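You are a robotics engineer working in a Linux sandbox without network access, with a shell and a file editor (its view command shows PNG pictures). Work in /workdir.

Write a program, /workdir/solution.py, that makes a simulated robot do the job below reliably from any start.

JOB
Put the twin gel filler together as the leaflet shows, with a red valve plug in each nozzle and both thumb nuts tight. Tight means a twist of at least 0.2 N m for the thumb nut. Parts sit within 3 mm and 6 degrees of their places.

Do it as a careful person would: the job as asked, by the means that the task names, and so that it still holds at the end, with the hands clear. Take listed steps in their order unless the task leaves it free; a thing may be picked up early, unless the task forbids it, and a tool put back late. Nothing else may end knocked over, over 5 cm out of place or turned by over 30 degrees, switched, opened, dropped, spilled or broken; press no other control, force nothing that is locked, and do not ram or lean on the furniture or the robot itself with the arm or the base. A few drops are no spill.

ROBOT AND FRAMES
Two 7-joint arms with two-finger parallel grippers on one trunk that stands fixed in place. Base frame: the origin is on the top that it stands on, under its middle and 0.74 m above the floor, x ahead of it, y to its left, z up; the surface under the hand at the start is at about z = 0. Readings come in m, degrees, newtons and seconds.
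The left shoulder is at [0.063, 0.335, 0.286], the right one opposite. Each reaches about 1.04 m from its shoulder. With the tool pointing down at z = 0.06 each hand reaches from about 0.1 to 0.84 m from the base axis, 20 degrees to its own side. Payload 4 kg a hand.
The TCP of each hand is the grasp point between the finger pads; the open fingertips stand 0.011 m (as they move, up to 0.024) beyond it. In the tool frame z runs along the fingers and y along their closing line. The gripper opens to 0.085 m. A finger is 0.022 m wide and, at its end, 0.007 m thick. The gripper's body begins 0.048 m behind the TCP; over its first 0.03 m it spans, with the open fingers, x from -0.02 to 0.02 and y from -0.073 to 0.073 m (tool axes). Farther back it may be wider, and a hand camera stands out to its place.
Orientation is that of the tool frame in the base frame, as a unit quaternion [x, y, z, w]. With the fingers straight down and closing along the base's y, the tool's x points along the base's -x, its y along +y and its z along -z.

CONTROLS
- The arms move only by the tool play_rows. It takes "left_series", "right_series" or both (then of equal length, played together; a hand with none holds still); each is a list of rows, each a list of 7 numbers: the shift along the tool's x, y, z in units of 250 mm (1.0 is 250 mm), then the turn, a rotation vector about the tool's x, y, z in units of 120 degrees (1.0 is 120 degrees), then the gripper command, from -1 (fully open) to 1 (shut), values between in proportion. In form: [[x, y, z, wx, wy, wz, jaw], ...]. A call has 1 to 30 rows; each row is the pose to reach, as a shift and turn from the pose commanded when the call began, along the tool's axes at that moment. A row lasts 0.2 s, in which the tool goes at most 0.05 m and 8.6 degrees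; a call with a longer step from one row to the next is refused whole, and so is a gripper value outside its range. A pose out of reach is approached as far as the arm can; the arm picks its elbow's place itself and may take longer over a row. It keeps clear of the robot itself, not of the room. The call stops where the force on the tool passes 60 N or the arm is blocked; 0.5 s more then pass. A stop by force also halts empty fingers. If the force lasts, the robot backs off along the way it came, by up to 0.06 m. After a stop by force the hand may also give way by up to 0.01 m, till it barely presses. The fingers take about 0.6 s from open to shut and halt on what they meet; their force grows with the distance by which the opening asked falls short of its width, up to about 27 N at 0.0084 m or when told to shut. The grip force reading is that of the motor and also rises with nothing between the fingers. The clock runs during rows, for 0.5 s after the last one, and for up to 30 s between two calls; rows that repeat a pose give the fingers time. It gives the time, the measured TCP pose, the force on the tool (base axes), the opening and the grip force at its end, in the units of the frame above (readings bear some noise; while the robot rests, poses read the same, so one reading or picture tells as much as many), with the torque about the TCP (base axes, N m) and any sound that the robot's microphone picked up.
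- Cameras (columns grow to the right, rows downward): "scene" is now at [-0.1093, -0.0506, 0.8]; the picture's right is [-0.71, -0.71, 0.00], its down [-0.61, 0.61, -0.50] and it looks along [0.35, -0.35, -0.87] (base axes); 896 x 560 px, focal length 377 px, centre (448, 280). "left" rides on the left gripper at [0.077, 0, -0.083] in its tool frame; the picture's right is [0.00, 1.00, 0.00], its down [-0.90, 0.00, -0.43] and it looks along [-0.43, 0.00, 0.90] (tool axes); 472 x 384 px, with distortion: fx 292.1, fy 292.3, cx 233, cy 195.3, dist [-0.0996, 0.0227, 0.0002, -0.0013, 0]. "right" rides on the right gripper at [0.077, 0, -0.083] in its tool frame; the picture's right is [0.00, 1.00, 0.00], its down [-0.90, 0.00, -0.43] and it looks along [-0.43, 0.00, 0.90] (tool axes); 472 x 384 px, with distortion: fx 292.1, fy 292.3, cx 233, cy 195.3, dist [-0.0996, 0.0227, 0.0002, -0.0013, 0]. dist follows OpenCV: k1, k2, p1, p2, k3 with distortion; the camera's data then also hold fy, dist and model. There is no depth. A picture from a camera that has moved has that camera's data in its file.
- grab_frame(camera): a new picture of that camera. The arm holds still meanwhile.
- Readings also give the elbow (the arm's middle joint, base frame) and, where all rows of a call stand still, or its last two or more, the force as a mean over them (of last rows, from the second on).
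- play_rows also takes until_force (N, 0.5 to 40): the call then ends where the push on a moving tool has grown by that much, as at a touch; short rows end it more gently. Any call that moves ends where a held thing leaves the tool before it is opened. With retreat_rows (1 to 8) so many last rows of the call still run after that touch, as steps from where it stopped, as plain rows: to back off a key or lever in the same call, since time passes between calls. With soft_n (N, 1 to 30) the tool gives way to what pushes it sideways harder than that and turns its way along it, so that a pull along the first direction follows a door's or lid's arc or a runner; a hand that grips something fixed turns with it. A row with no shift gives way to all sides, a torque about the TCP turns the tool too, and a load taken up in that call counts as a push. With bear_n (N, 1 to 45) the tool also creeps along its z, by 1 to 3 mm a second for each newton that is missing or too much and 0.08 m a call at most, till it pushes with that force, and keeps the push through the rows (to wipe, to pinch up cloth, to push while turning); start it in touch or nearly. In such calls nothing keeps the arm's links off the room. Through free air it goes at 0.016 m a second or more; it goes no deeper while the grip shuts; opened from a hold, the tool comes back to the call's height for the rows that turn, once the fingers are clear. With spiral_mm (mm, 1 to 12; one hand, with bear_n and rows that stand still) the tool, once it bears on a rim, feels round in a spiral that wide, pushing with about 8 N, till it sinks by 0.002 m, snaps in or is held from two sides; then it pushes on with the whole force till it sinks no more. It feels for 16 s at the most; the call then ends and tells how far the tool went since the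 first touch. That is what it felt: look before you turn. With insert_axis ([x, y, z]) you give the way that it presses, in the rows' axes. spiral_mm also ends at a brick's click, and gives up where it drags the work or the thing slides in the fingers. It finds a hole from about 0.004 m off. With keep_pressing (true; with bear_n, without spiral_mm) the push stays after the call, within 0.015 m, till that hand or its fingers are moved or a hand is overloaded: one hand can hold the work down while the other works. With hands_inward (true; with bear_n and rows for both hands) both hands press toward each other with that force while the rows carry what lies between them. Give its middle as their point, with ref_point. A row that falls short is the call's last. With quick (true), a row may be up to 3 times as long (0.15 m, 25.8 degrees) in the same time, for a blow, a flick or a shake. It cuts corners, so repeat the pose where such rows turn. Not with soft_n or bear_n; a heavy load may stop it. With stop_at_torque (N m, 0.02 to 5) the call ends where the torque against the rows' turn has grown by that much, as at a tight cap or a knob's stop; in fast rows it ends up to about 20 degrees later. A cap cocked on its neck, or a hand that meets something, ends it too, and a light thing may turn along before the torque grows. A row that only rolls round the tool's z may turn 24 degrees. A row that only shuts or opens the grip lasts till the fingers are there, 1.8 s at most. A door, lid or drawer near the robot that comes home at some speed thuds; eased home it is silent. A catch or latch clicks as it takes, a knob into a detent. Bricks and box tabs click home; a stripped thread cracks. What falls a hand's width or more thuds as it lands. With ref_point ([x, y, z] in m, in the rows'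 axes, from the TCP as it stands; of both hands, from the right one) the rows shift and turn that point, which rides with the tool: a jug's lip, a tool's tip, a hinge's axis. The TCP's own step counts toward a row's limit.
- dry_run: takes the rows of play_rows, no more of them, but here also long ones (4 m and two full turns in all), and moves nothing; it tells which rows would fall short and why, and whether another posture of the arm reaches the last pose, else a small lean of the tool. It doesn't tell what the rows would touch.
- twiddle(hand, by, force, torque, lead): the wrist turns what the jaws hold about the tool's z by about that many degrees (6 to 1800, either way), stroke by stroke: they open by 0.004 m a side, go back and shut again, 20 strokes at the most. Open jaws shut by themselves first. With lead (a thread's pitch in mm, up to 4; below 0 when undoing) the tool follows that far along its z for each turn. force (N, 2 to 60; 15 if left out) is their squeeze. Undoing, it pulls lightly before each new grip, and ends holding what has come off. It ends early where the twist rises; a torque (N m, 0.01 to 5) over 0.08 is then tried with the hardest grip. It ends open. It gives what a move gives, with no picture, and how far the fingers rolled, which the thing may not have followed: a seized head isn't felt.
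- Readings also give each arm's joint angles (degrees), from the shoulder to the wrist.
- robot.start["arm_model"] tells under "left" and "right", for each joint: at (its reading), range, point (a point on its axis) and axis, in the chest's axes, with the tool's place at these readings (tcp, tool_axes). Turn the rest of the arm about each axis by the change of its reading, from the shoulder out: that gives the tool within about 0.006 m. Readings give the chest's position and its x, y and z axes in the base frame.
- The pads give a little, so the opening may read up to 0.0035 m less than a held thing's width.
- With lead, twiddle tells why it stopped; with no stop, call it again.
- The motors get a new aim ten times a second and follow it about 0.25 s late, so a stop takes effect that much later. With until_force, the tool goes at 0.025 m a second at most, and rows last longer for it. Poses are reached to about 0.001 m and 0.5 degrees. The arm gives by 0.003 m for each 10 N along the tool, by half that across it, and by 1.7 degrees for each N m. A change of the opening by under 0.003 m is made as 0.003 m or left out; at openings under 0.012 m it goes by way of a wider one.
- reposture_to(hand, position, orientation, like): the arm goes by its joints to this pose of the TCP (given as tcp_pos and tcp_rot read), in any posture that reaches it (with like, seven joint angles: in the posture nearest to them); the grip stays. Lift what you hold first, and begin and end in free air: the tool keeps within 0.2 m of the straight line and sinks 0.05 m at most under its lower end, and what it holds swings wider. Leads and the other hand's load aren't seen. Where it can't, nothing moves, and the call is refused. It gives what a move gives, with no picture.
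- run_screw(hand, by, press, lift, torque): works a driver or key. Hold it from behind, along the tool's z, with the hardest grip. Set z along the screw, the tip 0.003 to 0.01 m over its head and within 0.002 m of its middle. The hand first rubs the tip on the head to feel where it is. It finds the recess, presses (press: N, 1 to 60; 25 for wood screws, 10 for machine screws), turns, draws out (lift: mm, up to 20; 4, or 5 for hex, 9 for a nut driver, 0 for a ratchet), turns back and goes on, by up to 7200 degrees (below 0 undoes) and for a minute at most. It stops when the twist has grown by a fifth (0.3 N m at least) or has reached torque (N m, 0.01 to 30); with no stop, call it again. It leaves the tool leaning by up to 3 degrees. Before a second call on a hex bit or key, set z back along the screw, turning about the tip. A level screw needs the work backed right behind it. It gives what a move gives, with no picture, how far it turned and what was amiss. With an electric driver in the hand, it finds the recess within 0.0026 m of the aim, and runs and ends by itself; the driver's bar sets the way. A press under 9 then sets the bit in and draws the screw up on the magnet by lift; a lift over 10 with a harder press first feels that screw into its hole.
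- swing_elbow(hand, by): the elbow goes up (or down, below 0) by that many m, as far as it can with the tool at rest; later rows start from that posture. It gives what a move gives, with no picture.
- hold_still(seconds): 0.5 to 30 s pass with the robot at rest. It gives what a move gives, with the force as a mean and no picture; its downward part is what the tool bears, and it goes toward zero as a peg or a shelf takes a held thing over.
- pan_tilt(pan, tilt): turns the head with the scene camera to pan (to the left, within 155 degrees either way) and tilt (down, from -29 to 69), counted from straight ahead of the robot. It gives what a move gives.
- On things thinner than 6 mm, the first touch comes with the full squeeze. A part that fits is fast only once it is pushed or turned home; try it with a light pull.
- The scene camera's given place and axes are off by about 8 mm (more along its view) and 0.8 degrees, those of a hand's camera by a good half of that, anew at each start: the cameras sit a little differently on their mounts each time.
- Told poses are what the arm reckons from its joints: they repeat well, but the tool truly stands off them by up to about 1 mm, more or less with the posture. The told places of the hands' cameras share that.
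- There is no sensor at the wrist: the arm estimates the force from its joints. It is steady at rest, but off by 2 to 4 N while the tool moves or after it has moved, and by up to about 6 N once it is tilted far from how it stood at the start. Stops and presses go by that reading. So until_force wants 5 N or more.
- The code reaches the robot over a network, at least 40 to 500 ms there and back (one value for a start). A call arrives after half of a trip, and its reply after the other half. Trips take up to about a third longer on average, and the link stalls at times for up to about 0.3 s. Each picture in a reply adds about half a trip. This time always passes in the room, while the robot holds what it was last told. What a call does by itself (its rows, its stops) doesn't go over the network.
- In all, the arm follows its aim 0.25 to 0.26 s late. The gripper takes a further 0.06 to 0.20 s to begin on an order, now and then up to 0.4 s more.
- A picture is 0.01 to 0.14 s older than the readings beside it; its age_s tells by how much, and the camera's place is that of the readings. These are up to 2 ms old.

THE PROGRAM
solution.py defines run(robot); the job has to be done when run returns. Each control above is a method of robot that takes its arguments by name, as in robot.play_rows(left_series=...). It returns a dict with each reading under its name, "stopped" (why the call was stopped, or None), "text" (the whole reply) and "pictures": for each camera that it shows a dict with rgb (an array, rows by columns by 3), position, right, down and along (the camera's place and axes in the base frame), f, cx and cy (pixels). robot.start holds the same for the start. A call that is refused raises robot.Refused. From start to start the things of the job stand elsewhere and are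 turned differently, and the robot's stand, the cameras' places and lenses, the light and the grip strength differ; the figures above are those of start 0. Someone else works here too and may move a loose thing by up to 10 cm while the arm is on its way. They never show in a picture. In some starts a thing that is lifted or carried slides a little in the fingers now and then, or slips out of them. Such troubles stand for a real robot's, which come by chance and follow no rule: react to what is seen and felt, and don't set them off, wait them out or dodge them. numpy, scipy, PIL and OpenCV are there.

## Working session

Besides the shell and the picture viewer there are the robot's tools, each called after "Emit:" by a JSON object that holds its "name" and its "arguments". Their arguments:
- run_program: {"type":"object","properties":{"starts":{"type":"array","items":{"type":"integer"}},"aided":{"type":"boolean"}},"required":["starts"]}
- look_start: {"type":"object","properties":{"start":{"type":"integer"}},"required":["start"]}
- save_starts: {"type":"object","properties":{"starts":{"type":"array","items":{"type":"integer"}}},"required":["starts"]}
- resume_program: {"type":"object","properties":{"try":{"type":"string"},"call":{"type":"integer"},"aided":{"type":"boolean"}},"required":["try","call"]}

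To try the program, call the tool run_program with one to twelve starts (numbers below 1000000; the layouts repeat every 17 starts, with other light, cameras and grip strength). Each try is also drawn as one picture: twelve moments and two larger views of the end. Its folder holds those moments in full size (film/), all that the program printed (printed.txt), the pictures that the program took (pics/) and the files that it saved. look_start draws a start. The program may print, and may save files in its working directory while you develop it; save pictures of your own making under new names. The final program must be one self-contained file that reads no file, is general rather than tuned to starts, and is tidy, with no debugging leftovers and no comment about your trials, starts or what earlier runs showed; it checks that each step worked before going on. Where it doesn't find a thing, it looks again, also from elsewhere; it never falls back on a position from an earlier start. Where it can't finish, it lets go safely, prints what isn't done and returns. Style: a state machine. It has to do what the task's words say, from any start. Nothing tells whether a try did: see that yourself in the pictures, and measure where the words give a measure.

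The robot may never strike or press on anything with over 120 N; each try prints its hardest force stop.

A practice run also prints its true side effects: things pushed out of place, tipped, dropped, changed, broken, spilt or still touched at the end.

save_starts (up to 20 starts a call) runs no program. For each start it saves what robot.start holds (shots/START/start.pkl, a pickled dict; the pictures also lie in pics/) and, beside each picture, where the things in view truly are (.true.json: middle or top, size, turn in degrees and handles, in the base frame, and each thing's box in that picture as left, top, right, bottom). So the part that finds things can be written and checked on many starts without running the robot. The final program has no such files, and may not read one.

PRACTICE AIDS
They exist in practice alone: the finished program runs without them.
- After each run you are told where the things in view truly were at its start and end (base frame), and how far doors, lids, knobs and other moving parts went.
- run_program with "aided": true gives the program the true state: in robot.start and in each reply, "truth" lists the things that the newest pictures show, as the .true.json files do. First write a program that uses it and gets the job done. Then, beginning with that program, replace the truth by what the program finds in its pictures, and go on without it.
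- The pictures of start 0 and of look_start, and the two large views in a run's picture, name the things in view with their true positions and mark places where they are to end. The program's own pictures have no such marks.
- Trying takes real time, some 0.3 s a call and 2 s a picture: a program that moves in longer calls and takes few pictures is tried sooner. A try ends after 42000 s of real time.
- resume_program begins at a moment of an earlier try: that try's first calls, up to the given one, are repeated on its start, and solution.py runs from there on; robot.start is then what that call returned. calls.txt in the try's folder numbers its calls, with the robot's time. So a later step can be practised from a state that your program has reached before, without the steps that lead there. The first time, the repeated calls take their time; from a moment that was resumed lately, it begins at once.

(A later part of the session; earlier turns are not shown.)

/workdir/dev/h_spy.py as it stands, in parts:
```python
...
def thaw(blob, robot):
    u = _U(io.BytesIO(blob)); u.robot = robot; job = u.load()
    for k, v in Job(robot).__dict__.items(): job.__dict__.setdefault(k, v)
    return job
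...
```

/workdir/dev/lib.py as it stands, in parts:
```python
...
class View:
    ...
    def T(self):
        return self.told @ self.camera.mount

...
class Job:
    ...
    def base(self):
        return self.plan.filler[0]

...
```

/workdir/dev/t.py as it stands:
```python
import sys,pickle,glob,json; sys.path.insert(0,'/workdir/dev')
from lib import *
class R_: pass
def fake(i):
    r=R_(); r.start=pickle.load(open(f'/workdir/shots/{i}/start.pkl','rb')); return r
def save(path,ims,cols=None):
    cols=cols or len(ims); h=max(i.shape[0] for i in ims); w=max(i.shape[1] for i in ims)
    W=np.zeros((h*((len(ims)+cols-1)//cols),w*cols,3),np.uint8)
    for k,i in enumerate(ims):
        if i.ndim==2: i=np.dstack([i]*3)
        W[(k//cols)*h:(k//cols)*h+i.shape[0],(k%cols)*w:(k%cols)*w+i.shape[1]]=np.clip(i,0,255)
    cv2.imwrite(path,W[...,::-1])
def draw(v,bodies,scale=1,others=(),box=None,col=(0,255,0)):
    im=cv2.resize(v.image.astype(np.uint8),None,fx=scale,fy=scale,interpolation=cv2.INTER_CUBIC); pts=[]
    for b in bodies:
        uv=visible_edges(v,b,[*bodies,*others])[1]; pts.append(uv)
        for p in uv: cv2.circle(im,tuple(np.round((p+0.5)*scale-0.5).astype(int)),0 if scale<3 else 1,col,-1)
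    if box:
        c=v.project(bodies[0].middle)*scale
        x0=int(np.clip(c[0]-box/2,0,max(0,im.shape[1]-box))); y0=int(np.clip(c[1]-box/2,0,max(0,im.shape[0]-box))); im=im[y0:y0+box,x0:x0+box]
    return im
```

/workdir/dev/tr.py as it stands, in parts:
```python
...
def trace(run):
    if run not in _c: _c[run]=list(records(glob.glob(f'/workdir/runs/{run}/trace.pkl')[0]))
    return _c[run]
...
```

Emit:
{"name": "run_program", "arguments": {"starts": [1,4,11,16,0,3,6,14], "aided": true}}

```text
start 1: the program ran to its end; ended at 918 s after 480 calls; force stops 0; side effects: none; picture: runs/020_start1/film.png
truly, at the start (base frame, m): drip pan middle [0.595, -0.612, 0.016], turned 120.0 degrees; nozzle plate middle [0.679, -0.516, 0.022], turned 135.0 degrees; nozzle middle [0.284, -0.307, 0.021], turned 137.0 degrees; valve plug middle [0.467, -0.041, 0.018], turned 3.0 degrees; barrel middle [0.359, -0.418, 0.028], turned 1.0 degrees; piston middle [0.344, -0.339, 0.055], turned 47.0 degrees; nozzle middle [0.235, -0.146, 0.029], turned -114.0 degrees; valve plug middle [0.363, -0.006, 0.018], turned -7.0 degrees; barrel middle [0.313, -0.155, 0.036], turned -44.0 degrees; piston middle [0.205, -0.062, 0.047], turned 165.0 degrees; clamp plate middle [0.738, -0.457, 0.022], turned 135.0 degrees; push bar middle [0.53, -0.239, 0.015], turned 145.0 degrees; thumb nut middle [0.39, -0.22, 0.014], turned -53.0 degrees; thumb nut middle [0.301, 0.034, 0.006], turned -84.0 degrees; leaflet middle [0.291, -0.59, 0.133], turned 128.0 degrees; filler base middle [0.499, -0.35, 0.092], turned 135.0 degrees
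truly, at the end (base frame, m): nozzle plate middle [0.499, -0.35, 0.084], turned 135.0 degrees; nozzle middle [0.477, -0.327, 0.082], turned 150.0 degrees; valve plug middle [0.523, -0.373, 0.101], turned 0.0 degrees; piston middle [0.522, -0.372, 0.15], turned 52.0 degrees; valve plug middle [0.477, -0.327, 0.101], turned -9.0 degrees; barrel middle [0.476, -0.327, 0.124], turned 0.0 degrees; piston middle [0.476, -0.327, 0.15], turned 161.0 degrees; clamp plate middle [0.498, -0.349, 0.156], turned 135.0 degrees; push bar middle [0.53, -0.239, 0.015], turned 145.0 degrees; thumb nut middle [0.442, -0.293, 0.166], turned -96.0 degrees; thumb nut middle [0.555, -0.406, 0.166], turned 31.0 degrees; filler base middle [0.499, -0.349, 0.092], turned 135.0 degrees; filler board middle [0.53, -0.318, 0.018], turned 135.0 degrees; leaflet middle [0.291, -0.59, 0.133], turned 128.0 degrees
pan: in place
nozzle plate: in place
nozzle: in place
nozzle: in place
plug: in place
plug: in place
barrel: in place
barrel: in place
piston: in place
piston: in place
clamp plate: in place
nut: in place
nut: the nuts don't get tight
Not done: nut, bar

start 4: the program ran to its end; ended at 929 s after 547 calls; force stops 0; side effects: none; picture: runs/020_start4/film.png
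truly, at the start (base frame, m): drip pan middle [0.668, -0.662, 0.016], turned -151.0 degrees; nozzle plate middle [0.679, -0.516, 0.022], turned 135.0 degrees; nozzle middle [0.144, -0.194, 0.021], turned -52.0 degrees; valve plug middle [0.733, -0.31, 0.018], turned -176.0 degrees; barrel middle [0.304, -0.354, 0.028], turned -127.0 degrees; piston middle [0.157, -0.101, 0.047], turned -158.0 degrees; nozzle middle [0.249, -0.245, 0.029], turned -73.0 degrees; valve plug middle [0.311, -0.291, 0.018], turned -177.0 degrees; barrel middle [0.296, 0.005, 0.028], turned -84.0 degrees; piston middle [0.335, -0.147, 0.055], turned 172.0 degrees; clamp plate middle [0.738, -0.457, 0.022], turned 135.0 degrees; push bar middle [0.501, -0.08, 0.015], turned -8.0 degrees; thumb nut middle [0.4, -0.21, 0.014], turned 71.0 degrees; thumb nut middle [0.364, -0.066, 0.014], turned -46.0 degrees; leaflet middle [0.259, -0.595, 0.133], turned 151.0 degrees; filler base middle [0.499, -0.35, 0.092], turned 135.0 degrees
truly, at the end (base frame, m): drip pan middle [0.499, -0.348, 0.028], turned 134.0 degrees; nozzle plate middle [0.499, -0.35, 0.084], turned 135.0 degrees; nozzle middle [0.476, -0.327, 0.082], turned -42.0 degrees; valve plug middle [0.522, -0.373, 0.101], turned -137.0 degrees; barrel middle [0.477, -0.327, 0.124], turned -129.0 degrees; piston middle [0.477, -0.327, 0.15], turned -151.0 degrees; nozzle middle [0.522, -0.372, 0.082], turned -62.0 degrees; valve plug middle [0.476, -0.328, 0.101], turned 161.0 degrees; barrel middle [0.522, -0.372, 0.124], turned -87.0 degrees; piston middle [0.522, -0.372, 0.15], turned 177.0 degrees; clamp plate middle [0.499, -0.35, 0.156], turned 135.0 degrees; push bar middle [0.5, -0.35, 0.193], turned -45.0 degrees;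 thumb nut middle [0.555, -0.406, 0.166], turned 61.0 degrees; thumb nut middle [0.443, -0.292, 0.166], turned -94.0 degrees; filler base middle [0.499, -0.349, 0.092], turned 135.0 degrees; filler board middle [0.531, -0.318, 0.018], turned 135.0 degrees
pan: in place
nozzle plate: in place
nozzle: it can't be put in place as it is held
nozzle: put down to be taken anew
nozzle: in place
nozzle: it can't be put in place as it is held
nozzle: put down to be taken anew
nozzle: in place
plug: in place
plug: in place
barrel: in place
barrel: it isn't where it was
barrel: in place
piston: in place
piston: in place
clamp plate: in place
nut: in place
nut: in place
bar: in place
The filler is put together.

start 11: the program ran to its end; ended at 492 s after 244 calls; force stops 0; side effects: none; picture: runs/020_start11/film.png
truly, at the start (base frame, m): drip pan middle [0.604, -0.543, 0.016], turned -47.0 degrees; nozzle plate middle [0.679, -0.516, 0.022], turned 135.0 degrees; nozzle middle [0.188, -0.249, 0.021], turned -174.0 degrees; valve plug middle [0.501, -0.185, 0.018], turned 47.0 degrees; barrel middle [0.295, -0.353, 0.028], turned -3.0 degrees; piston middle [0.348, -0.401, 0.047], turned -78.0 degrees; nozzle middle [0.279, -0.237, 0.029], turned -9.0 degrees; valve plug middle [0.311, -0.089, 0.018], turned -58.0 degrees; barrel middle [0.371, -0.11, 0.036], turned 72.0 degrees; piston middle [0.125, -0.179, 0.047], turned -63.0 degrees; clamp plate middle [0.738, -0.457, 0.022], turned 135.0 degrees; push bar middle [0.632, -0.297, 0.015], turned 148.0 degrees; thumb nut middle [0.451, -0.114, 0.014], turned -101.0 degrees; thumb nut middle [0.187, -0.154, 0.014], turned -125.0 degrees; leaflet middle [0.267, -0.594, 0.133], turned 132.0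 degrees; filler base middle [0.499, -0.35, 0.092], turned 135.0 degrees
truly, at the end (base frame, m): drip pan middle [0.499, -0.349, 0.028], turned -45.0 degrees; nozzle plate middle [0.499, -0.35, 0.084], turned 135.0 degrees; nozzle middle [0.273, -0.282, 0.022], turned -137.0 degrees; valve plug middle [0.501, -0.185, 0.018], turned 47.0 degrees; barrel middle [0.295, -0.353, 0.028], turned -3.0 degrees; piston middle [0.348, -0.401, 0.047], turned -78.0 degrees; nozzle middle [0.521, -0.373, 0.083], turned -49.0 degrees; valve plug middle [0.311, -0.089, 0.018], turned -58.0 degrees; barrel middle [0.371, -0.11, 0.036], turned 72.0 degrees; piston middle [0.125, -0.179, 0.047], turned -63.0 degrees; clamp plate middle [0.738, -0.457, 0.022], turned 135.0 degrees; push bar middle [0.632, -0.297, 0.015], turned 148.0 degrees; thumb nut middle [0.451, -0.114, 0.014], turned -101.0 degrees; thumb nut middle [0.187, -0.154, 0.014], turned -125.0 degrees; filler base middle [0.499, -0.35, 0.092], turned 135.0 degrees; filler board middle [0.53, -0.318, 0.018], turned 135.0 degrees
pan: in place
nozzle plate: in place
nozzle: in place
nozzle: it slipped out of the fingers
nozzle: it isn't where it was
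nozzle: it isn't where it was
nozzle: it isn't where it was
nozzle: it isn't where it was
nozzle: it isn't where it was
nozzle: it isn't where it was
nozzle: it isn't where it was
nozzle: it isn't where it was
nozzle: it isn't where it was
nozzle: it isn't where it was
nozzle: it isn't where it was
nozzle: it isn't where it was
nozzle: it isn't where it was
Not done: nozzle, plug, plug, barrel, barrel, piston, piston, clamp plate, nut, nut, bar

start 16: the program ran to its end; ended at 1051 s after 500 calls; force stops 0; side effects: none; picture: runs/020_start16/film.png
truly, at the start (base frame, m): drip pan middle [0.657, -0.634, 0.016], turned -42.0 degrees; nozzle plate middle [0.679, -0.516, 0.022], turned 135.0 degrees; nozzle middle [0.255, -0.068, 0.021], turned 113.0 degrees; valve plug middle [0.475, -0.15, 0.018], turned 149.0 degrees; barrel middle [0.369, -0.367, 0.036], turned -23.0 degrees; piston middle [0.281, -0.343, 0.047], turned 59.0 degrees; nozzle middle [0.149, -0.149, 0.021], turned -83.0 degrees; valve plug middle [0.353, -0.003, 0.018], turned -109.0 degrees; barrel middle [0.33, -0.271, 0.036], turned 20.0 degrees; piston middle [0.411, -0.173, 0.055], turned 82.0 degrees; clamp plate middle [0.738, -0.457, 0.022], turned 135.0 degrees; push bar middle [0.545, -0.176, 0.015], turned 55.0 degrees; thumb nut middle [0.396, -0.041, 0.014], turned 11.0 degrees; thumb nut middle [0.306, -0.1, 0.014], turned -1.0 degrees; leaflet middle [0.304, -0.589, 0.133], turned 130.0 degrees; filler base middle [0.499, -0.35, 0.092], turned 135.0 degrees
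truly, at the end (base frame, m): drip pan middle [0.499, -0.349, 0.028], turned -46.0 degrees; nozzle plate middle [0.498, -0.35, 0.084], turned 135.0 degrees; valve plug middle [0.522, -0.373, 0.101], turned 119.0 degrees; barrel middle [0.476, -0.328, 0.124], turned -25.0 degrees; piston middle [0.476, -0.328, 0.15], turned 64.0 degrees; nozzle middle [0.475, -0.328, 0.082], turned -39.0 degrees; valve plug middle [0.476, -0.328, 0.101], turned -111.0 degrees; barrel middle [0.521, -0.373, 0.124], turned 27.0 degrees; piston middle [0.521, -0.373, 0.15], turned 86.0 degrees; clamp plate middle [0.499, -0.35, 0.156], turned 135.0 degrees; push bar middle [0.499, -0.351, 0.193], turned -44.0 degrees; thumb nut middle [0.442, -0.293, 0.166], turned -46.0 degrees; thumb nut middle [0.555, -0.406, 0.166], turned 6.0 degrees; filler base middle [0.499, -0.35, 0.092], turned 135.0 degrees; filler board middle [0.531, -0.318, 0.018], turned 135.0 degrees; leaflet middle [0.304, -0.589, 0.133], turned 130.0 degrees
pan: in place
nozzle plate: in place
nozzle: in place
nozzle: it can't be put in place as it is held
nozzle: put down to be taken anew
nozzle: in place
plug: in place
plug: in place
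barrel: in place
barrel: in place
piston: in place
piston: in place
clamp plate: in place
nut: in place
nut: in place
bar: in place
The filler is put together.

start 0: the program ran to its end; ended at 1236 s after 553 calls; force stops 0; side effects: none; picture: runs/020_start0/film.png
truly, at the start (base frame, m): drip pan middle [0.528, -0.55, 0.015], turned -45.0 degrees; nozzle plate middle [0.679, -0.516, 0.022], turned 135.0 degrees; nozzle middle [0.272, 0.008, 0.021], turned -81.0 degrees; valve plug middle [0.521, -0.181, 0.018], turned -66.0 degrees; barrel middle [0.43, -0.477, 0.028], turned -175.0 degrees; piston middle [0.347, -0.341, 0.055], turned -149.0 degrees; nozzle middle [0.32, -0.15, 0.029], turned 130.0 degrees; valve plug middle [0.233, -0.146, 0.018], turned -56.0 degrees; barrel middle [0.448, -0.119, 0.036], turned -4.0 degrees; piston middle [0.21, -0.217, 0.055], turned 29.0 degrees; clamp plate middle [0.738, -0.457, 0.022], turned 135.0 degrees; push bar middle [0.436, -0.029, 0.015], turned -45.0 degrees; thumb nut middle [0.4, -0.064, 0.014], turned -48.0 degrees; thumb nut middle [0.163, -0.101, 0.006], turned -61.0 degrees; leaflet middle [0.252, -0.57, 0.133], turned 146.0 degrees; filler base middle [0.499, -0.35, 0.092], turned 135.0 degrees
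truly, at the end (base frame, m): drip pan middle [0.499, -0.35, 0.028], turned -45.0 degrees; nozzle plate middle [0.498, -0.35, 0.084], turned 135.0 degrees; nozzle middle [0.521, -0.372, 0.082], turned -120.0 degrees; valve plug middle [0.521, -0.372, 0.101], turned -90.0 degrees; piston middle [0.521, -0.372, 0.15], turned -150.0 degrees; nozzle middle [0.476, -0.327, 0.082], turned 145.0 degrees; barrel middle [0.521, -0.372, 0.124], turned -20.0 degrees; piston middle [0.476, -0.327, 0.15], turned 25.0 degrees; clamp plate middle [0.498, -0.351, 0.156], turned 135.0 degrees; push bar middle [0.436, -0.029, 0.015], turned -45.0 degrees; thumb nut middle [0.555, -0.406, 0.166], turned -24.0 degrees; thumb nut middle [0.442, -0.293, 0.166], turned -137.0 degrees; filler base middle [0.498, -0.35, 0.092], turned 135.0 degrees; filler board middle [0.531, -0.318, 0.018], turned 135.0 degrees; leaflet middle [0.252, -0.57, 0.133], turned 146.0 degrees
pan: in place
nozzle plate: in place
nozzle: in place
nozzle: in place
plug: in place
plug: in place
barrel: in place
barrel: in place
piston: it slipped out of the fingers
piston: it isn't where it was
piston: it isn't where it was
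piston: it isn't where it was
piston: in place
piston: in place
clamp plate: in place
nut: in place
nut: the nuts don't get tight
Not done: nut, bar

start 3: the program ran to its end; ended at 823 s after 505 calls; force stops 0; side effects: none; picture: runs/020_start3/film.png
truly, at the start (base frame, m): drip pan middle [0.591, -0.611, 0.016], turned 177.0 degrees; nozzle plate middle [0.644, -0.481, 0.022], turned 135.0 degrees; nozzle middle [0.162, -0.061, 0.021], turned -137.0 degrees; valve plug middle [0.559, -0.188, 0.018], turned -161.0 degrees; barrel middle [0.354, -0.198, 0.036], turned 135.0 degrees; piston middle [0.403, -0.382, 0.055], turned -70.0 degrees; nozzle middle [0.22, -0.267, 0.021], turned 135.0 degrees; valve plug middle [0.145, -0.117, 0.01], turned 169.0 degrees; barrel middle [0.272, -0.207, 0.036], turned 104.0 degrees; piston middle [0.199, 0.008, 0.047], turned -33.0 degrees; clamp plate middle [0.702, -0.422, 0.022], turned 135.0 degrees; push bar middle [0.477, -0.112, 0.015], turned 154.0 degrees; thumb nut middle [0.207, -0.099, 0.014], turned -22.0 degrees; thumb nut middle [0.32, 0.069, 0.01], turned 93.0 degrees; leaflet middle [0.257, -0.597, 0.133], turned 132.0 degrees; filler base middle [0.463, -0.314, 0.092], turned 135.0 degrees
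truly, at the end (base frame, m): drip pan middle [0.465, -0.314, 0.028], turned 135.0 degrees; nozzle plate middle [0.464, -0.315, 0.084], turned 135.0 degrees; nozzle middle [0.487, -0.337, 0.082], turned -178.0 degrees; valve plug middle [0.487, -0.337, 0.101], turned -122.0 degrees; barrel middle [0.487, -0.337, 0.124], turned 132.0 degrees; piston middle [0.487, -0.337, 0.15], turned -73.0 degrees; nozzle middle [0.442, -0.292, 0.082], turned 109.0 degrees; piston middle [0.442, -0.292, 0.15], turned -35.0 degrees; clamp plate middle [0.464, -0.315, 0.156], turned 135.0 degrees; push bar middle [0.465, -0.315, 0.193], turned 135.0 degrees; thumb nut middle [0.52, -0.371, 0.166], turned -3.0 degrees; thumb nut middle [0.407, -0.258, 0.166], turned 24.0 degrees; filler base middle [0.464, -0.314, 0.092], turned 135.0 degrees; filler board middle [0.495, -0.283, 0.018], turned 135.0 degrees; leaflet middle [0.257, -0.597, 0.133], turned 132.0 degrees
pan: in place
nozzle plate: in place
nozzle: in place
nozzle: it can't be put in place as it is held
nozzle: put down to be taken anew
nozzle: in place
plug: in place
plug: in place
barrel: in place
barrel: in place
piston: in place
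piston: in place
clamp plate: in place
nut: in place
nut: in place
bar: in place
The filler is put together.

start 6: the program ran to its end; ended at 1021 s after 580 calls; force stops 0; side effects: none; picture: runs/020_start6/film.png
truly, at the start (base frame, m): drip pan middle [0.574, -0.568, 0.016], turned 171.0 degrees; nozzle plate middle [0.679, -0.516, 0.022], turned 135.0 degrees; nozzle middle [0.33, -0.085, 0.029], turned 170.0 degrees; valve plug middle [0.482, -0.162, 0.018], turned 53.0 degrees; barrel middle [0.315, -0.305, 0.036], turned -171.0 degrees; piston middle [0.464, -0.457, 0.055], turned -125.0 degrees; nozzle middle [0.474, -0.08, 0.029], turned -86.0 degrees; valve plug middle [0.368, -0.179, 0.018], turned -42.0 degrees; barrel middle [0.166, -0.103, 0.028], turned -10.0 degrees; piston middle [0.155, -0.215, 0.047], turned 4.0 degrees; clamp plate middle [0.738, -0.457, 0.022], turned 135.0 degrees; push bar middle [0.792, -0.367, 0.015], turned -165.0 degrees; thumb nut middle [0.306, -0.176, 0.014], turned -11.0 degrees; thumb nut middle [0.43, -0.146, 0.014], turned -72.0 degrees; leaflet middle [0.269, -0.599, 0.133], turned 124.0 degrees; filler base middle [0.499, -0.35, 0.092], turned 135.0 degrees
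truly, at the end (base frame, m): drip pan middle [0.499, -0.349, 0.028], turned 135.0 degrees; nozzle plate middle [0.498, -0.349, 0.084], turned 135.0 degrees; nozzle middle [0.475, -0.326, 0.082], turned -13.0 degrees; valve plug middle [0.521, -0.372, 0.101], turned 49.0 degrees; barrel middle [0.521, -0.372, 0.124], turned -131.0 degrees; piston middle [0.522, -0.372, 0.15], turned -125.0 degrees; nozzle middle [0.521, -0.371, 0.082], turned -79.0 degrees; valve plug middle [0.476, -0.326, 0.101], turned -23.0 degrees; piston middle [0.476, -0.327, 0.15], turned 3.0 degrees; clamp plate middle [0.498, -0.35, 0.156], turned 135.0 degrees; push bar middle [0.499, -0.349, 0.193], turned 136.0 degrees; thumb nut middle [0.556, -0.406, 0.166], turned 1.0 degrees; thumb nut middle [0.442, -0.293, 0.166], turned -124.0 degrees; filler base middle [0.499, -0.35, 0.092], turned 135.0 degrees; filler board middle [0.531, -0.318, 0.018], turned 135.0 degrees; leaflet middle [0.269, -0.599, 0.133], turned 124.0 degrees
pan: in place
nozzle plate: in place
nozzle: in place
nozzle: the grasp missed
nozzle: it has swung in the fingers
nozzle: it didn't stay as it was put
nozzle: it didn't stay as it was put
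nozzle: set down for a better grasp
nozzle: in place
plug: in place
plug: set down for a better grasp
plug: in place
barrel: in place
barrel: in place
piston: in place
piston: in place
clamp plate: in place
nut: in place
nut: in place
bar: it stopped 11 mm short
bar: in place
The filler is put together.

start 14: the program ran to its end; ended at 969 s after 555 calls; force stops 0; side effects: none; picture: runs/020_start14/film.png
truly, at the start (base frame, m): drip pan middle [0.619, -0.596, 0.016], turned -62.0 degrees; nozzle plate middle [0.679, -0.516, 0.022], turned 135.0 degrees; nozzle middle [0.334, 0.025, 0.021], turned -136.0 degrees; valve plug middle [0.489, -0.199, 0.018], turned 59.0 degrees; barrel middle [0.305, -0.351, 0.028], turned -44.0 degrees; piston middle [0.385, -0.441, 0.047], turned 32.0 degrees; nozzle middle [0.263, -0.024, 0.021], turned 146.0 degrees; valve plug middle [0.283, -0.226, 0.018], turned -1.0 degrees; barrel middle [0.145, -0.132, 0.028], turned -108.0 degrees; piston middle [0.21, -0.067, 0.047], turned 46.0 degrees; clamp plate middle [0.738, -0.457, 0.022], turned 135.0 degrees; push bar middle [0.626, -0.256, 0.015], turned -153.0 degrees; thumb nut middle [0.416, -0.114, 0.014], turned -150.0 degrees; thumb nut middle [0.277, -0.3, 0.011], turned -149.0 degrees; leaflet middle [0.313, -0.6, 0.133], turned 132.0 degrees; filler base middle [0.499, -0.35, 0.092], turned 135.0 degrees
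truly, at the end (base frame, m): nozzle plate middle [0.498, -0.35, 0.084], turned 135.0 degrees; nozzle middle [0.475, -0.326, 0.082], turned -117.0 degrees; valve plug middle [0.521, -0.372, 0.101], turned 57.0 degrees; piston middle [0.475, -0.327, 0.15], turned 36.0 degrees; piston middle [0.521, -0.372, 0.15], turned 46.0 degrees; clamp plate middle [0.499, -0.35, 0.156], turned 135.0 degrees; push bar middle [0.626, -0.256, 0.015], turned -153.0 degrees; thumb nut middle [0.555, -0.406, 0.167], turned 20.0 degrees; thumb nut middle [0.442, -0.293, 0.166], turned 144.0 degrees; filler base middle [0.499, -0.35, 0.092], turned 135.0 degrees; filler board middle [0.53, -0.318, 0.018], turned 135.0 degrees; leaflet middle [0.313, -0.6, 0.133], turned 132.0 degrees
pan: in place
nozzle plate: in place
nozzle: in place
nozzle: in place
plug: in place
plug: the grasp missed
plug: set down for a better grasp
plug: set down for a better grasp
plug: in place
barrel: in place
barrel: in place
piston: in place
piston: in place
clamp plate: in place
nut: in place
nut: set down for a better grasp
nut: the nuts don't get tight
Not done: nut, bar
```

```bash
cd /workdir && cd dev && python3 tr.py 020_start1 | tail -3 | cut -c1-400; python3 - <<'E'
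from tr import *
for run in ('020_start1','020_start0','020_start14','020_start4'):
    print(run)
    for r in trace(run):
        if r.get('state') in('run_down','tighten'):
            j=thaw(r['job'],None); print('  ',r['n'],r['state'],'clamp',round(j.clamp_top,1),[round(b.T[2,3]-j.base.T[2,3],1) for b in j.plan.filler[12:]])
        if r.get('call')=='twiddle':
            o=r['reply']; print('    ',r['n'],o['time'],round(o['right_tcp_pos'][2]*1000-8,1),o['right_torque'],o['stopped'],{k:v for k,v in o.items() if not k.startswith(('left','right','chest','text','truth','head','time','stopped'))})
E
```

```text
 clamp plate: 267 choose, 267 pick, 275 carry, 277 line_up, 280 insert, 284 release, 287 gauge, 294 advance, 
 nut: 295 choose, 295 pick, 303 carry, 305 line_up, 308 insert, 310 release, 313 run_down, 357 run_down, 364 advance, 
 nut: 365 choose, 365 pick, 373 carry, 375 line_up, 378 insert, 380 release, 383 run_down, 423 run_down, 430 tighten, 479 give_up, 480 end, 
020_start1
   313 run_down clamp 0.0 [np.float64(159.4)]
   357 run_down clamp 0.0 [np.float64(159.5)]
   383 run_down clamp 0.0 [np.float64(152.3), np.float64(158.7)]
   423 run_down clamp 0.0 [np.float64(152.3), np.float64(159.4)]
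   430 tighten clamp 0.0 [np.float64(152.3), np.float64(152.5)]
     435 861.1 179.4 [-0.21, 0.28, 0.16] None {'fingers rolled': 400.0, 'strokes': 5}
020_start0
   373 run_down clamp -0.5 [np.float64(159.1)]
   417 run_down clamp -0.5 [np.float64(159.3)]
   444 run_down clamp -0.5 [np.float64(151.8), np.float64(156.8)]
   488 run_down clamp -0.5 [np.float64(151.8), np.float64(159.1)]
   495 tighten clamp -0.5 [np.float64(151.8), np.float64(152.2)]
     500 871.8 179.5 [0.32, 0.14, 0.08] None {'fingers rolled': 400.0, 'strokes': 7}
     507 932.7 180.1 [0.02, 0.05, 0.06] None {'fingers rolled': 400.0, 'strokes': 6}
     514 981.7 179.1 [0.46, -0.09, 0.08] None {'fingers rolled': 400.0, 'strokes': 5}
     521 1023.5 178.9 [0.12, -0.08, 0.04] the twist at the wrist rose to the torque asked for {'fingers rolled': 207.0, 'strokes': 4}
     528 1071.5 180.2 [0.15, 0.17, 0.06] None {'fingers rolled': 400.0, 'strokes': 5}
     535 1118.2 179.1 [0.19, -0.13, -0.07] None {'fingers rolled': 400.0, 'strokes': 5}
     543 1185.4 179.9 [0.22, 0.06, -0.01] None {'fingers rolled': 400.0, 'strokes': 7}
     550 1232.5 179.4 [-0.03, -0.1, 0.03] None {'fingers rolled': 400.0, 'strokes': 4}
020_start14
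   368 run_down clamp -0.3 [np.float64(159.3)]
   409 run_down clamp -0.3 [np.float64(159.0)]
   454 run_down clamp -0.3 [np.float64(152.3), np.float64(159.0)]
   498 run_down clamp -0.3 [np.float64(152.3), np.float64(159.2)]
   505 tighten clamp -0.3 [np.float64(152.3), np.float64(152.1)]
     510 916.8 181.0 [-0.09, -0.1, 0.02] None {'fingers rolled': 400.0, 'strokes': 3}
020_start4
   373 run_down clamp 0.0 [np.float64(159.2)]
   417 run_down clamp 0.0 [np.float64(159.6)]
   443 run_down clamp 0.0 [np.float64(152.2), np.float64(159.5)]
   484 run_down clamp 0.0 [np.float64(152.2), np.float64(159.4)]
   491 tighten clamp 0.0 [np.float64(152.2), np.float64(152.5)]
     496 821.8 180.6 [-0.01, 0.09, -0.14] the twist at the wrist rose to the torque asked for {'fingers rolled': 214.0, 'strokes': 3}
     504 862.6 179.7 [0.2, 0.05, 0.01] the twist at the wrist rose to the torque asked for {'fingers rolled': 210.0, 'strokes': 4}
     511 885.8 180.0 [0.29, -0.06, -0.1] the twist at the wrist rose to the torque asked for {'fingers rolled': 49.0, 'strokes': 2}
```

```bash
cd /workdir/dev && python3 tr.py 020_start1 313 328 | cut -c1-170; python3 tr.py 020_start1 352 364 | cut -c1-170; python3 tr.py 020_start1 430 450 | cut -c1-200;  python3 tr.py 020_start0 495 552 | grep -v "play  \[" | cut -c1-170
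```

```text
  313 look [-79.4   0.  230.3] mb nut[168.9 -15.5   6. ]t0 mb nut[-80.   -1.4 165. ]t0
== 313 run_down nut 
  314 563.7 play  [-79.4  -1.2 229.8] w14.0 F[ 3.  -2.2  1.8]  
  315 564.8 play  [-79.2  -1.3 213.4] w14.0 F[ 2.5 -1.6  2.7]  
  316 565.9 play  [-79.8  -1.3 203.3] w14.0 F[ 1.7 -1.6  3.3]  
  317 567.6 play {'until_force': 7} [-79.5  -1.4 195.7] w14.0 F[ 0.7 -1.3  3.4] stopped in row 1 (right hand): the force on t 
  318 568.6 play  [-79.6  -1.5 195.7] w14.0 F[ 1.3 -0.8  6.2]  
  319 look [-79.6  -0.4 195.7] mb nut[168.9 -15.5   6. ]t0 mb nut[-80.   -1.4 165. ]t0
  320 570.3 play  [-79.4  -1.  218.4] w14.0 F[ 0.4 -2.7  1.9]  
  321 571.8 play  [-79.5  -0.9 218.5] w33.9 F[ 0.5 -2.5  2.1]  
  322 576.8 play  [-80.3  -1.2 222.5] w33.9 F[ 2.3 -1.7  3.3]  
  323 577.9 play  [-78.9  -0.9 205. ] w33.9 F[ 1.3 -1.3  3.3]  
  324 579.5 play {'until_force': 9} [-78.7  -1.2 186.9] w33.9 F[ 0.6 -0.4  4.5]  
  325 583.2 play {'stop_at_torque': 0.5} [-79.9  -1.2 186.8] w25.2 F[-1.5 -0.4  0.6]  
  326 585.8 play {'stop_at_torque': 0.5} [-79.1  -0.5 186.2] w25.2 F[-0.3  0.3  2.6]  
  327 589.0 play  [-79.2  -0.2 185.8] w36.4 F[ 0.1 -2.5  0.1]  
  328 591.5 play  [-79.6  -1.1 186.1] w36.4 F[ 1.  -0.7  0.5]  
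  352 660.7 play  [-79.3  -0.2 181.5] w36.4 F[-0.6 -0.8  1.2]  
  353 663.8 play {'stop_at_torque': 0.5} [-79.6  -1.  179.4] w25.9 F[-4.4 -1.8  2. ]  
  354 666.2 play {'stop_at_torque': 0.5} [-79.1  -1.  179.1] w25.9 F[-1.9  1.8  3.5]  
  355 667.7 play  [-79.   -0.8 179.9] w36.0 F[-0.8 -0.6  3.1]  
  356 668.8 play  [-79.   -0.8 179.9] w36.0 F[-0.8 -0.6  3.1]  
  357 669.9 play  [-79.3  -0.5 215.2] w36.0 F[ 0.4 -0.9  2.4]  
== 357 run_down nut 
  358 671.4 play  [-79.4  -0.2 214.8] w14.0 F[ 0.8 -1.   2.2]  
  359 673.1 play  [-79.6  -1.  213.8] w14.0 F[ 1.8 -1.3  0.9]  
  360 674.2 play  [-79.4  -1.4 202.8] w14.0 F[ 1.1 -1.3  2.4]  
  361 676.2 play {'until_force': 7} [-78.7  -1.  188.2] w14.0 F[ 0.5 -0.6  2.5] stopped in row 1 (right hand): the force on t 
  362 677.3 play  [-79.2  -1.  188.1] w14.3 F[1.2 0.1 5.7]  
  363 look [-79.1   0.  188.5] mb nut[168.9 -15.5   6. ]t0 mb nut[-79.3  -0.7 158. ]t0
  364 678.9 play  [-79.2  -1.2 211.9] w14.0 F[-0.1 -2.2 -0.2]  
== 364 advance nut 
  430 819.1 play  [ 80.2  -1.5 211.8] w14.0 F[ 0.3 -1.5  1. ]  
== 430 tighten nut 
  431 820.4 play  [ 80.2  -1.5 211.6] w33.9 F[ 0.1 -1.6  1. ]  
  432 824.1 play  [ 79.7  -1.1 215. ] w33.9 F[ 0.1 -1.6  1.6]  
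  433 825.2 play  [ 80.   -1.9 197.8] w33.9 F[ 2.3 -1.7  3.2]  
  434 826.8 play {'until_force': 9} [ 80.8  -2.  179.7] w33.9 F[ 1.5 -1.7  3.1]  
  435 861.1 twid {'by': 400, 'force': 20, 'torque': 0.3, 'lead': 1.2} [ 79.9  -2.4 179.4] w38.8 F[-0.6 -2.   0.5]  
  436 862.7 play  [ 79.9  -2.4 179.4] w36.0 F[-0.6 -2.1  0.5]  
  437 863.7 play  [ 80.3  -3.1 214.5] w36.0 F[ 0.9 -1.2  1.1]  
  438 865.3 play  [ 80.2  -2.9 214.1] w32.9 F[ 0.8 -1.2  1.1]  
  439 867.5 play  [ 51.1  -1.8 244.2] w32.9 F[ 0.1 -1.7  4.1]  
  440 869.0 play  [ 50.6  -0.4 245. ] w32.9 F[ 0.6 -2.1  2.9]  
  441 870.0 play  [ 50.3   0.7 244. ] w32.9 F[ 0.8 -2.1  3.1]  
  442 871.6 play  [ 50.4   0.6 244. ] w36.0 F[ 1.1 -1.8  3.4]  
  443 872.7 play  [ 49.9   2.5 255.7] w36.0 F[ 1.2 -1.9  1.8]  
  444 873.8 play  [ 49.9   2.6 255.3] w32.9 F[ 1.2 -1.9  1.7]  
  445 874.9 play  [ 50.2   3.2 255.3] w32.9 F[ 1.5 -2.   2.1]  
  446 876.0 play  [ 50.6   4.2 253.8] w32.9 F[ 1.4 -2.   2.4]  
  447 877.0 play  [ 50.5   5.4 254.4] w32.9 F[ 1.3 -2.3  2.4]  
  448 878.6 play  [ 50.5   5.3 254. ] w36.0 F[ 1.2 -1.8  2.9]  
  449 879.7 play  [ 50.6   7.5 264.8] w36.0 F[ 1.7 -2.   0.8]  
  450 881.3 play  [ 50.6   7.5 264.7] w32.9 F[ 1.8 -2.1  0.8]  
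== 495 tighten nut 
  499 814.4 play {'until_force': 9} [ 80.6   0.  179.7] w33.6 F[ 0.1  0.4 -1.6]  
  500 871.8 twid {'by': 400, 'force': 20, 'torque': 0.3, 'lead': 1.2} [ 80.3  -1.2 179.5] w39.1 F[-1.1  0.3 -2.1]  
  506 882.8 play {'until_force': 9} [-80.3  -0.4 180. ] w33.3 F[-2.4 -0.4 -1.8]  
  507 932.7 twid {'by': 400, 'force': 20, 'torque': 0.3, 'lead': 1.2} [-79.9  -1.4 180.1] w38.8 F[-0.3 -0.4 -2.6]  
  513 940.1 play {'until_force': 9} [ 80.3   0.3 179.2] w32.9 F[-1.3 -0.7 -3. ]  
  514 981.7 twid {'by': 400, 'force': 20, 'torque': 0.3, 'lead': 1.2} [ 80.8  -0.8 179.1] w38.4 F[-1.5  1.2 -2.8]  
  520 992.6 play {'until_force': 9} [-79.4  -0.6 178.6] w32.5 F[-0.2 -0.5 -3.2]  
  521 1023.5 twid {'by': 400, 'force': 20, 'torque': 0.3, 'lead': 1.2} [-79.9  -0.4 178.9] w38.8 F[ 0.   1.3 -1.7] the twist at the wrist rose to the torque ask 
  527 1032.0 play {'until_force': 9} [ 79.8   0.  179.4] w32.9 F[ 0.6  0.3 -2.4]  
  528 1071.5 twid {'by': 400, 'force': 20, 'torque': 0.3, 'lead': 1.2} [ 80.6  -0.8 180.2] w38.4 F[-0.9 -0.5 -2.4]  
  534 1082.3 play {'until_force': 9} [-80.3  -1.8 179.3] w32.5 F[-0.1  0.4 -1.9]  
  535 1118.2 twid {'by': 400, 'force': 20, 'torque': 0.3, 'lead': 1.2} [-79.5  -0.1 179.1] w38.8 F[-0.1  1.1 -3.3]  
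  542 1129.8 play {'until_force': 9} [ 79.8   0.6 179.3] w32.9 F[-1.5 -1.1 -0.5]  
  543 1185.4 twid {'by': 400, 'force': 20, 'torque': 0.3, 'lead': 1.2} [ 80.5  -0.7 179.9] w38.4 F[-0.4 -0.1 -1.7]  
  549 1196.0 play {'until_force': 9} [-80.1  -1.2 178.1] w32.5 F[-1.4 -1.  -0.6]  
  550 1232.5 twid {'by': 400, 'force': 20, 'torque': 0.3, 'lead': 1.2} [-78.4  -0.1 179.4] w38.8 F[ 0.9 -0.4 -2.3]  
== 552 give_up nut 
```

```bash
cd /workdir && wc -l src/*.py && ls runs | tail -30
```

```text
    7 src/00_head.py
   95 src/10_geometry.py
  282 src/20_shapes.py
  185 src/30_vision.py
  312 src/40_finding.py
  127 src/50_arm.py
  116 src/60_planner.py
  144 src/65_grasps.py
  557 src/70_job.py
 1825 total
011_start26
011_start27
011_start30
011_start32
012_start16
013_start16
014_start16
015_start17
015_start25
015_start29
015_start32
016_start18
016_start21
016_start23
016_start28
016_start33
017_start1
017_start11
017_start16
017_start4
018_start1
019_start11
020_start0
020_start1
020_start11
020_start14
020_start16
020_start3
020_start4
020_start6
```

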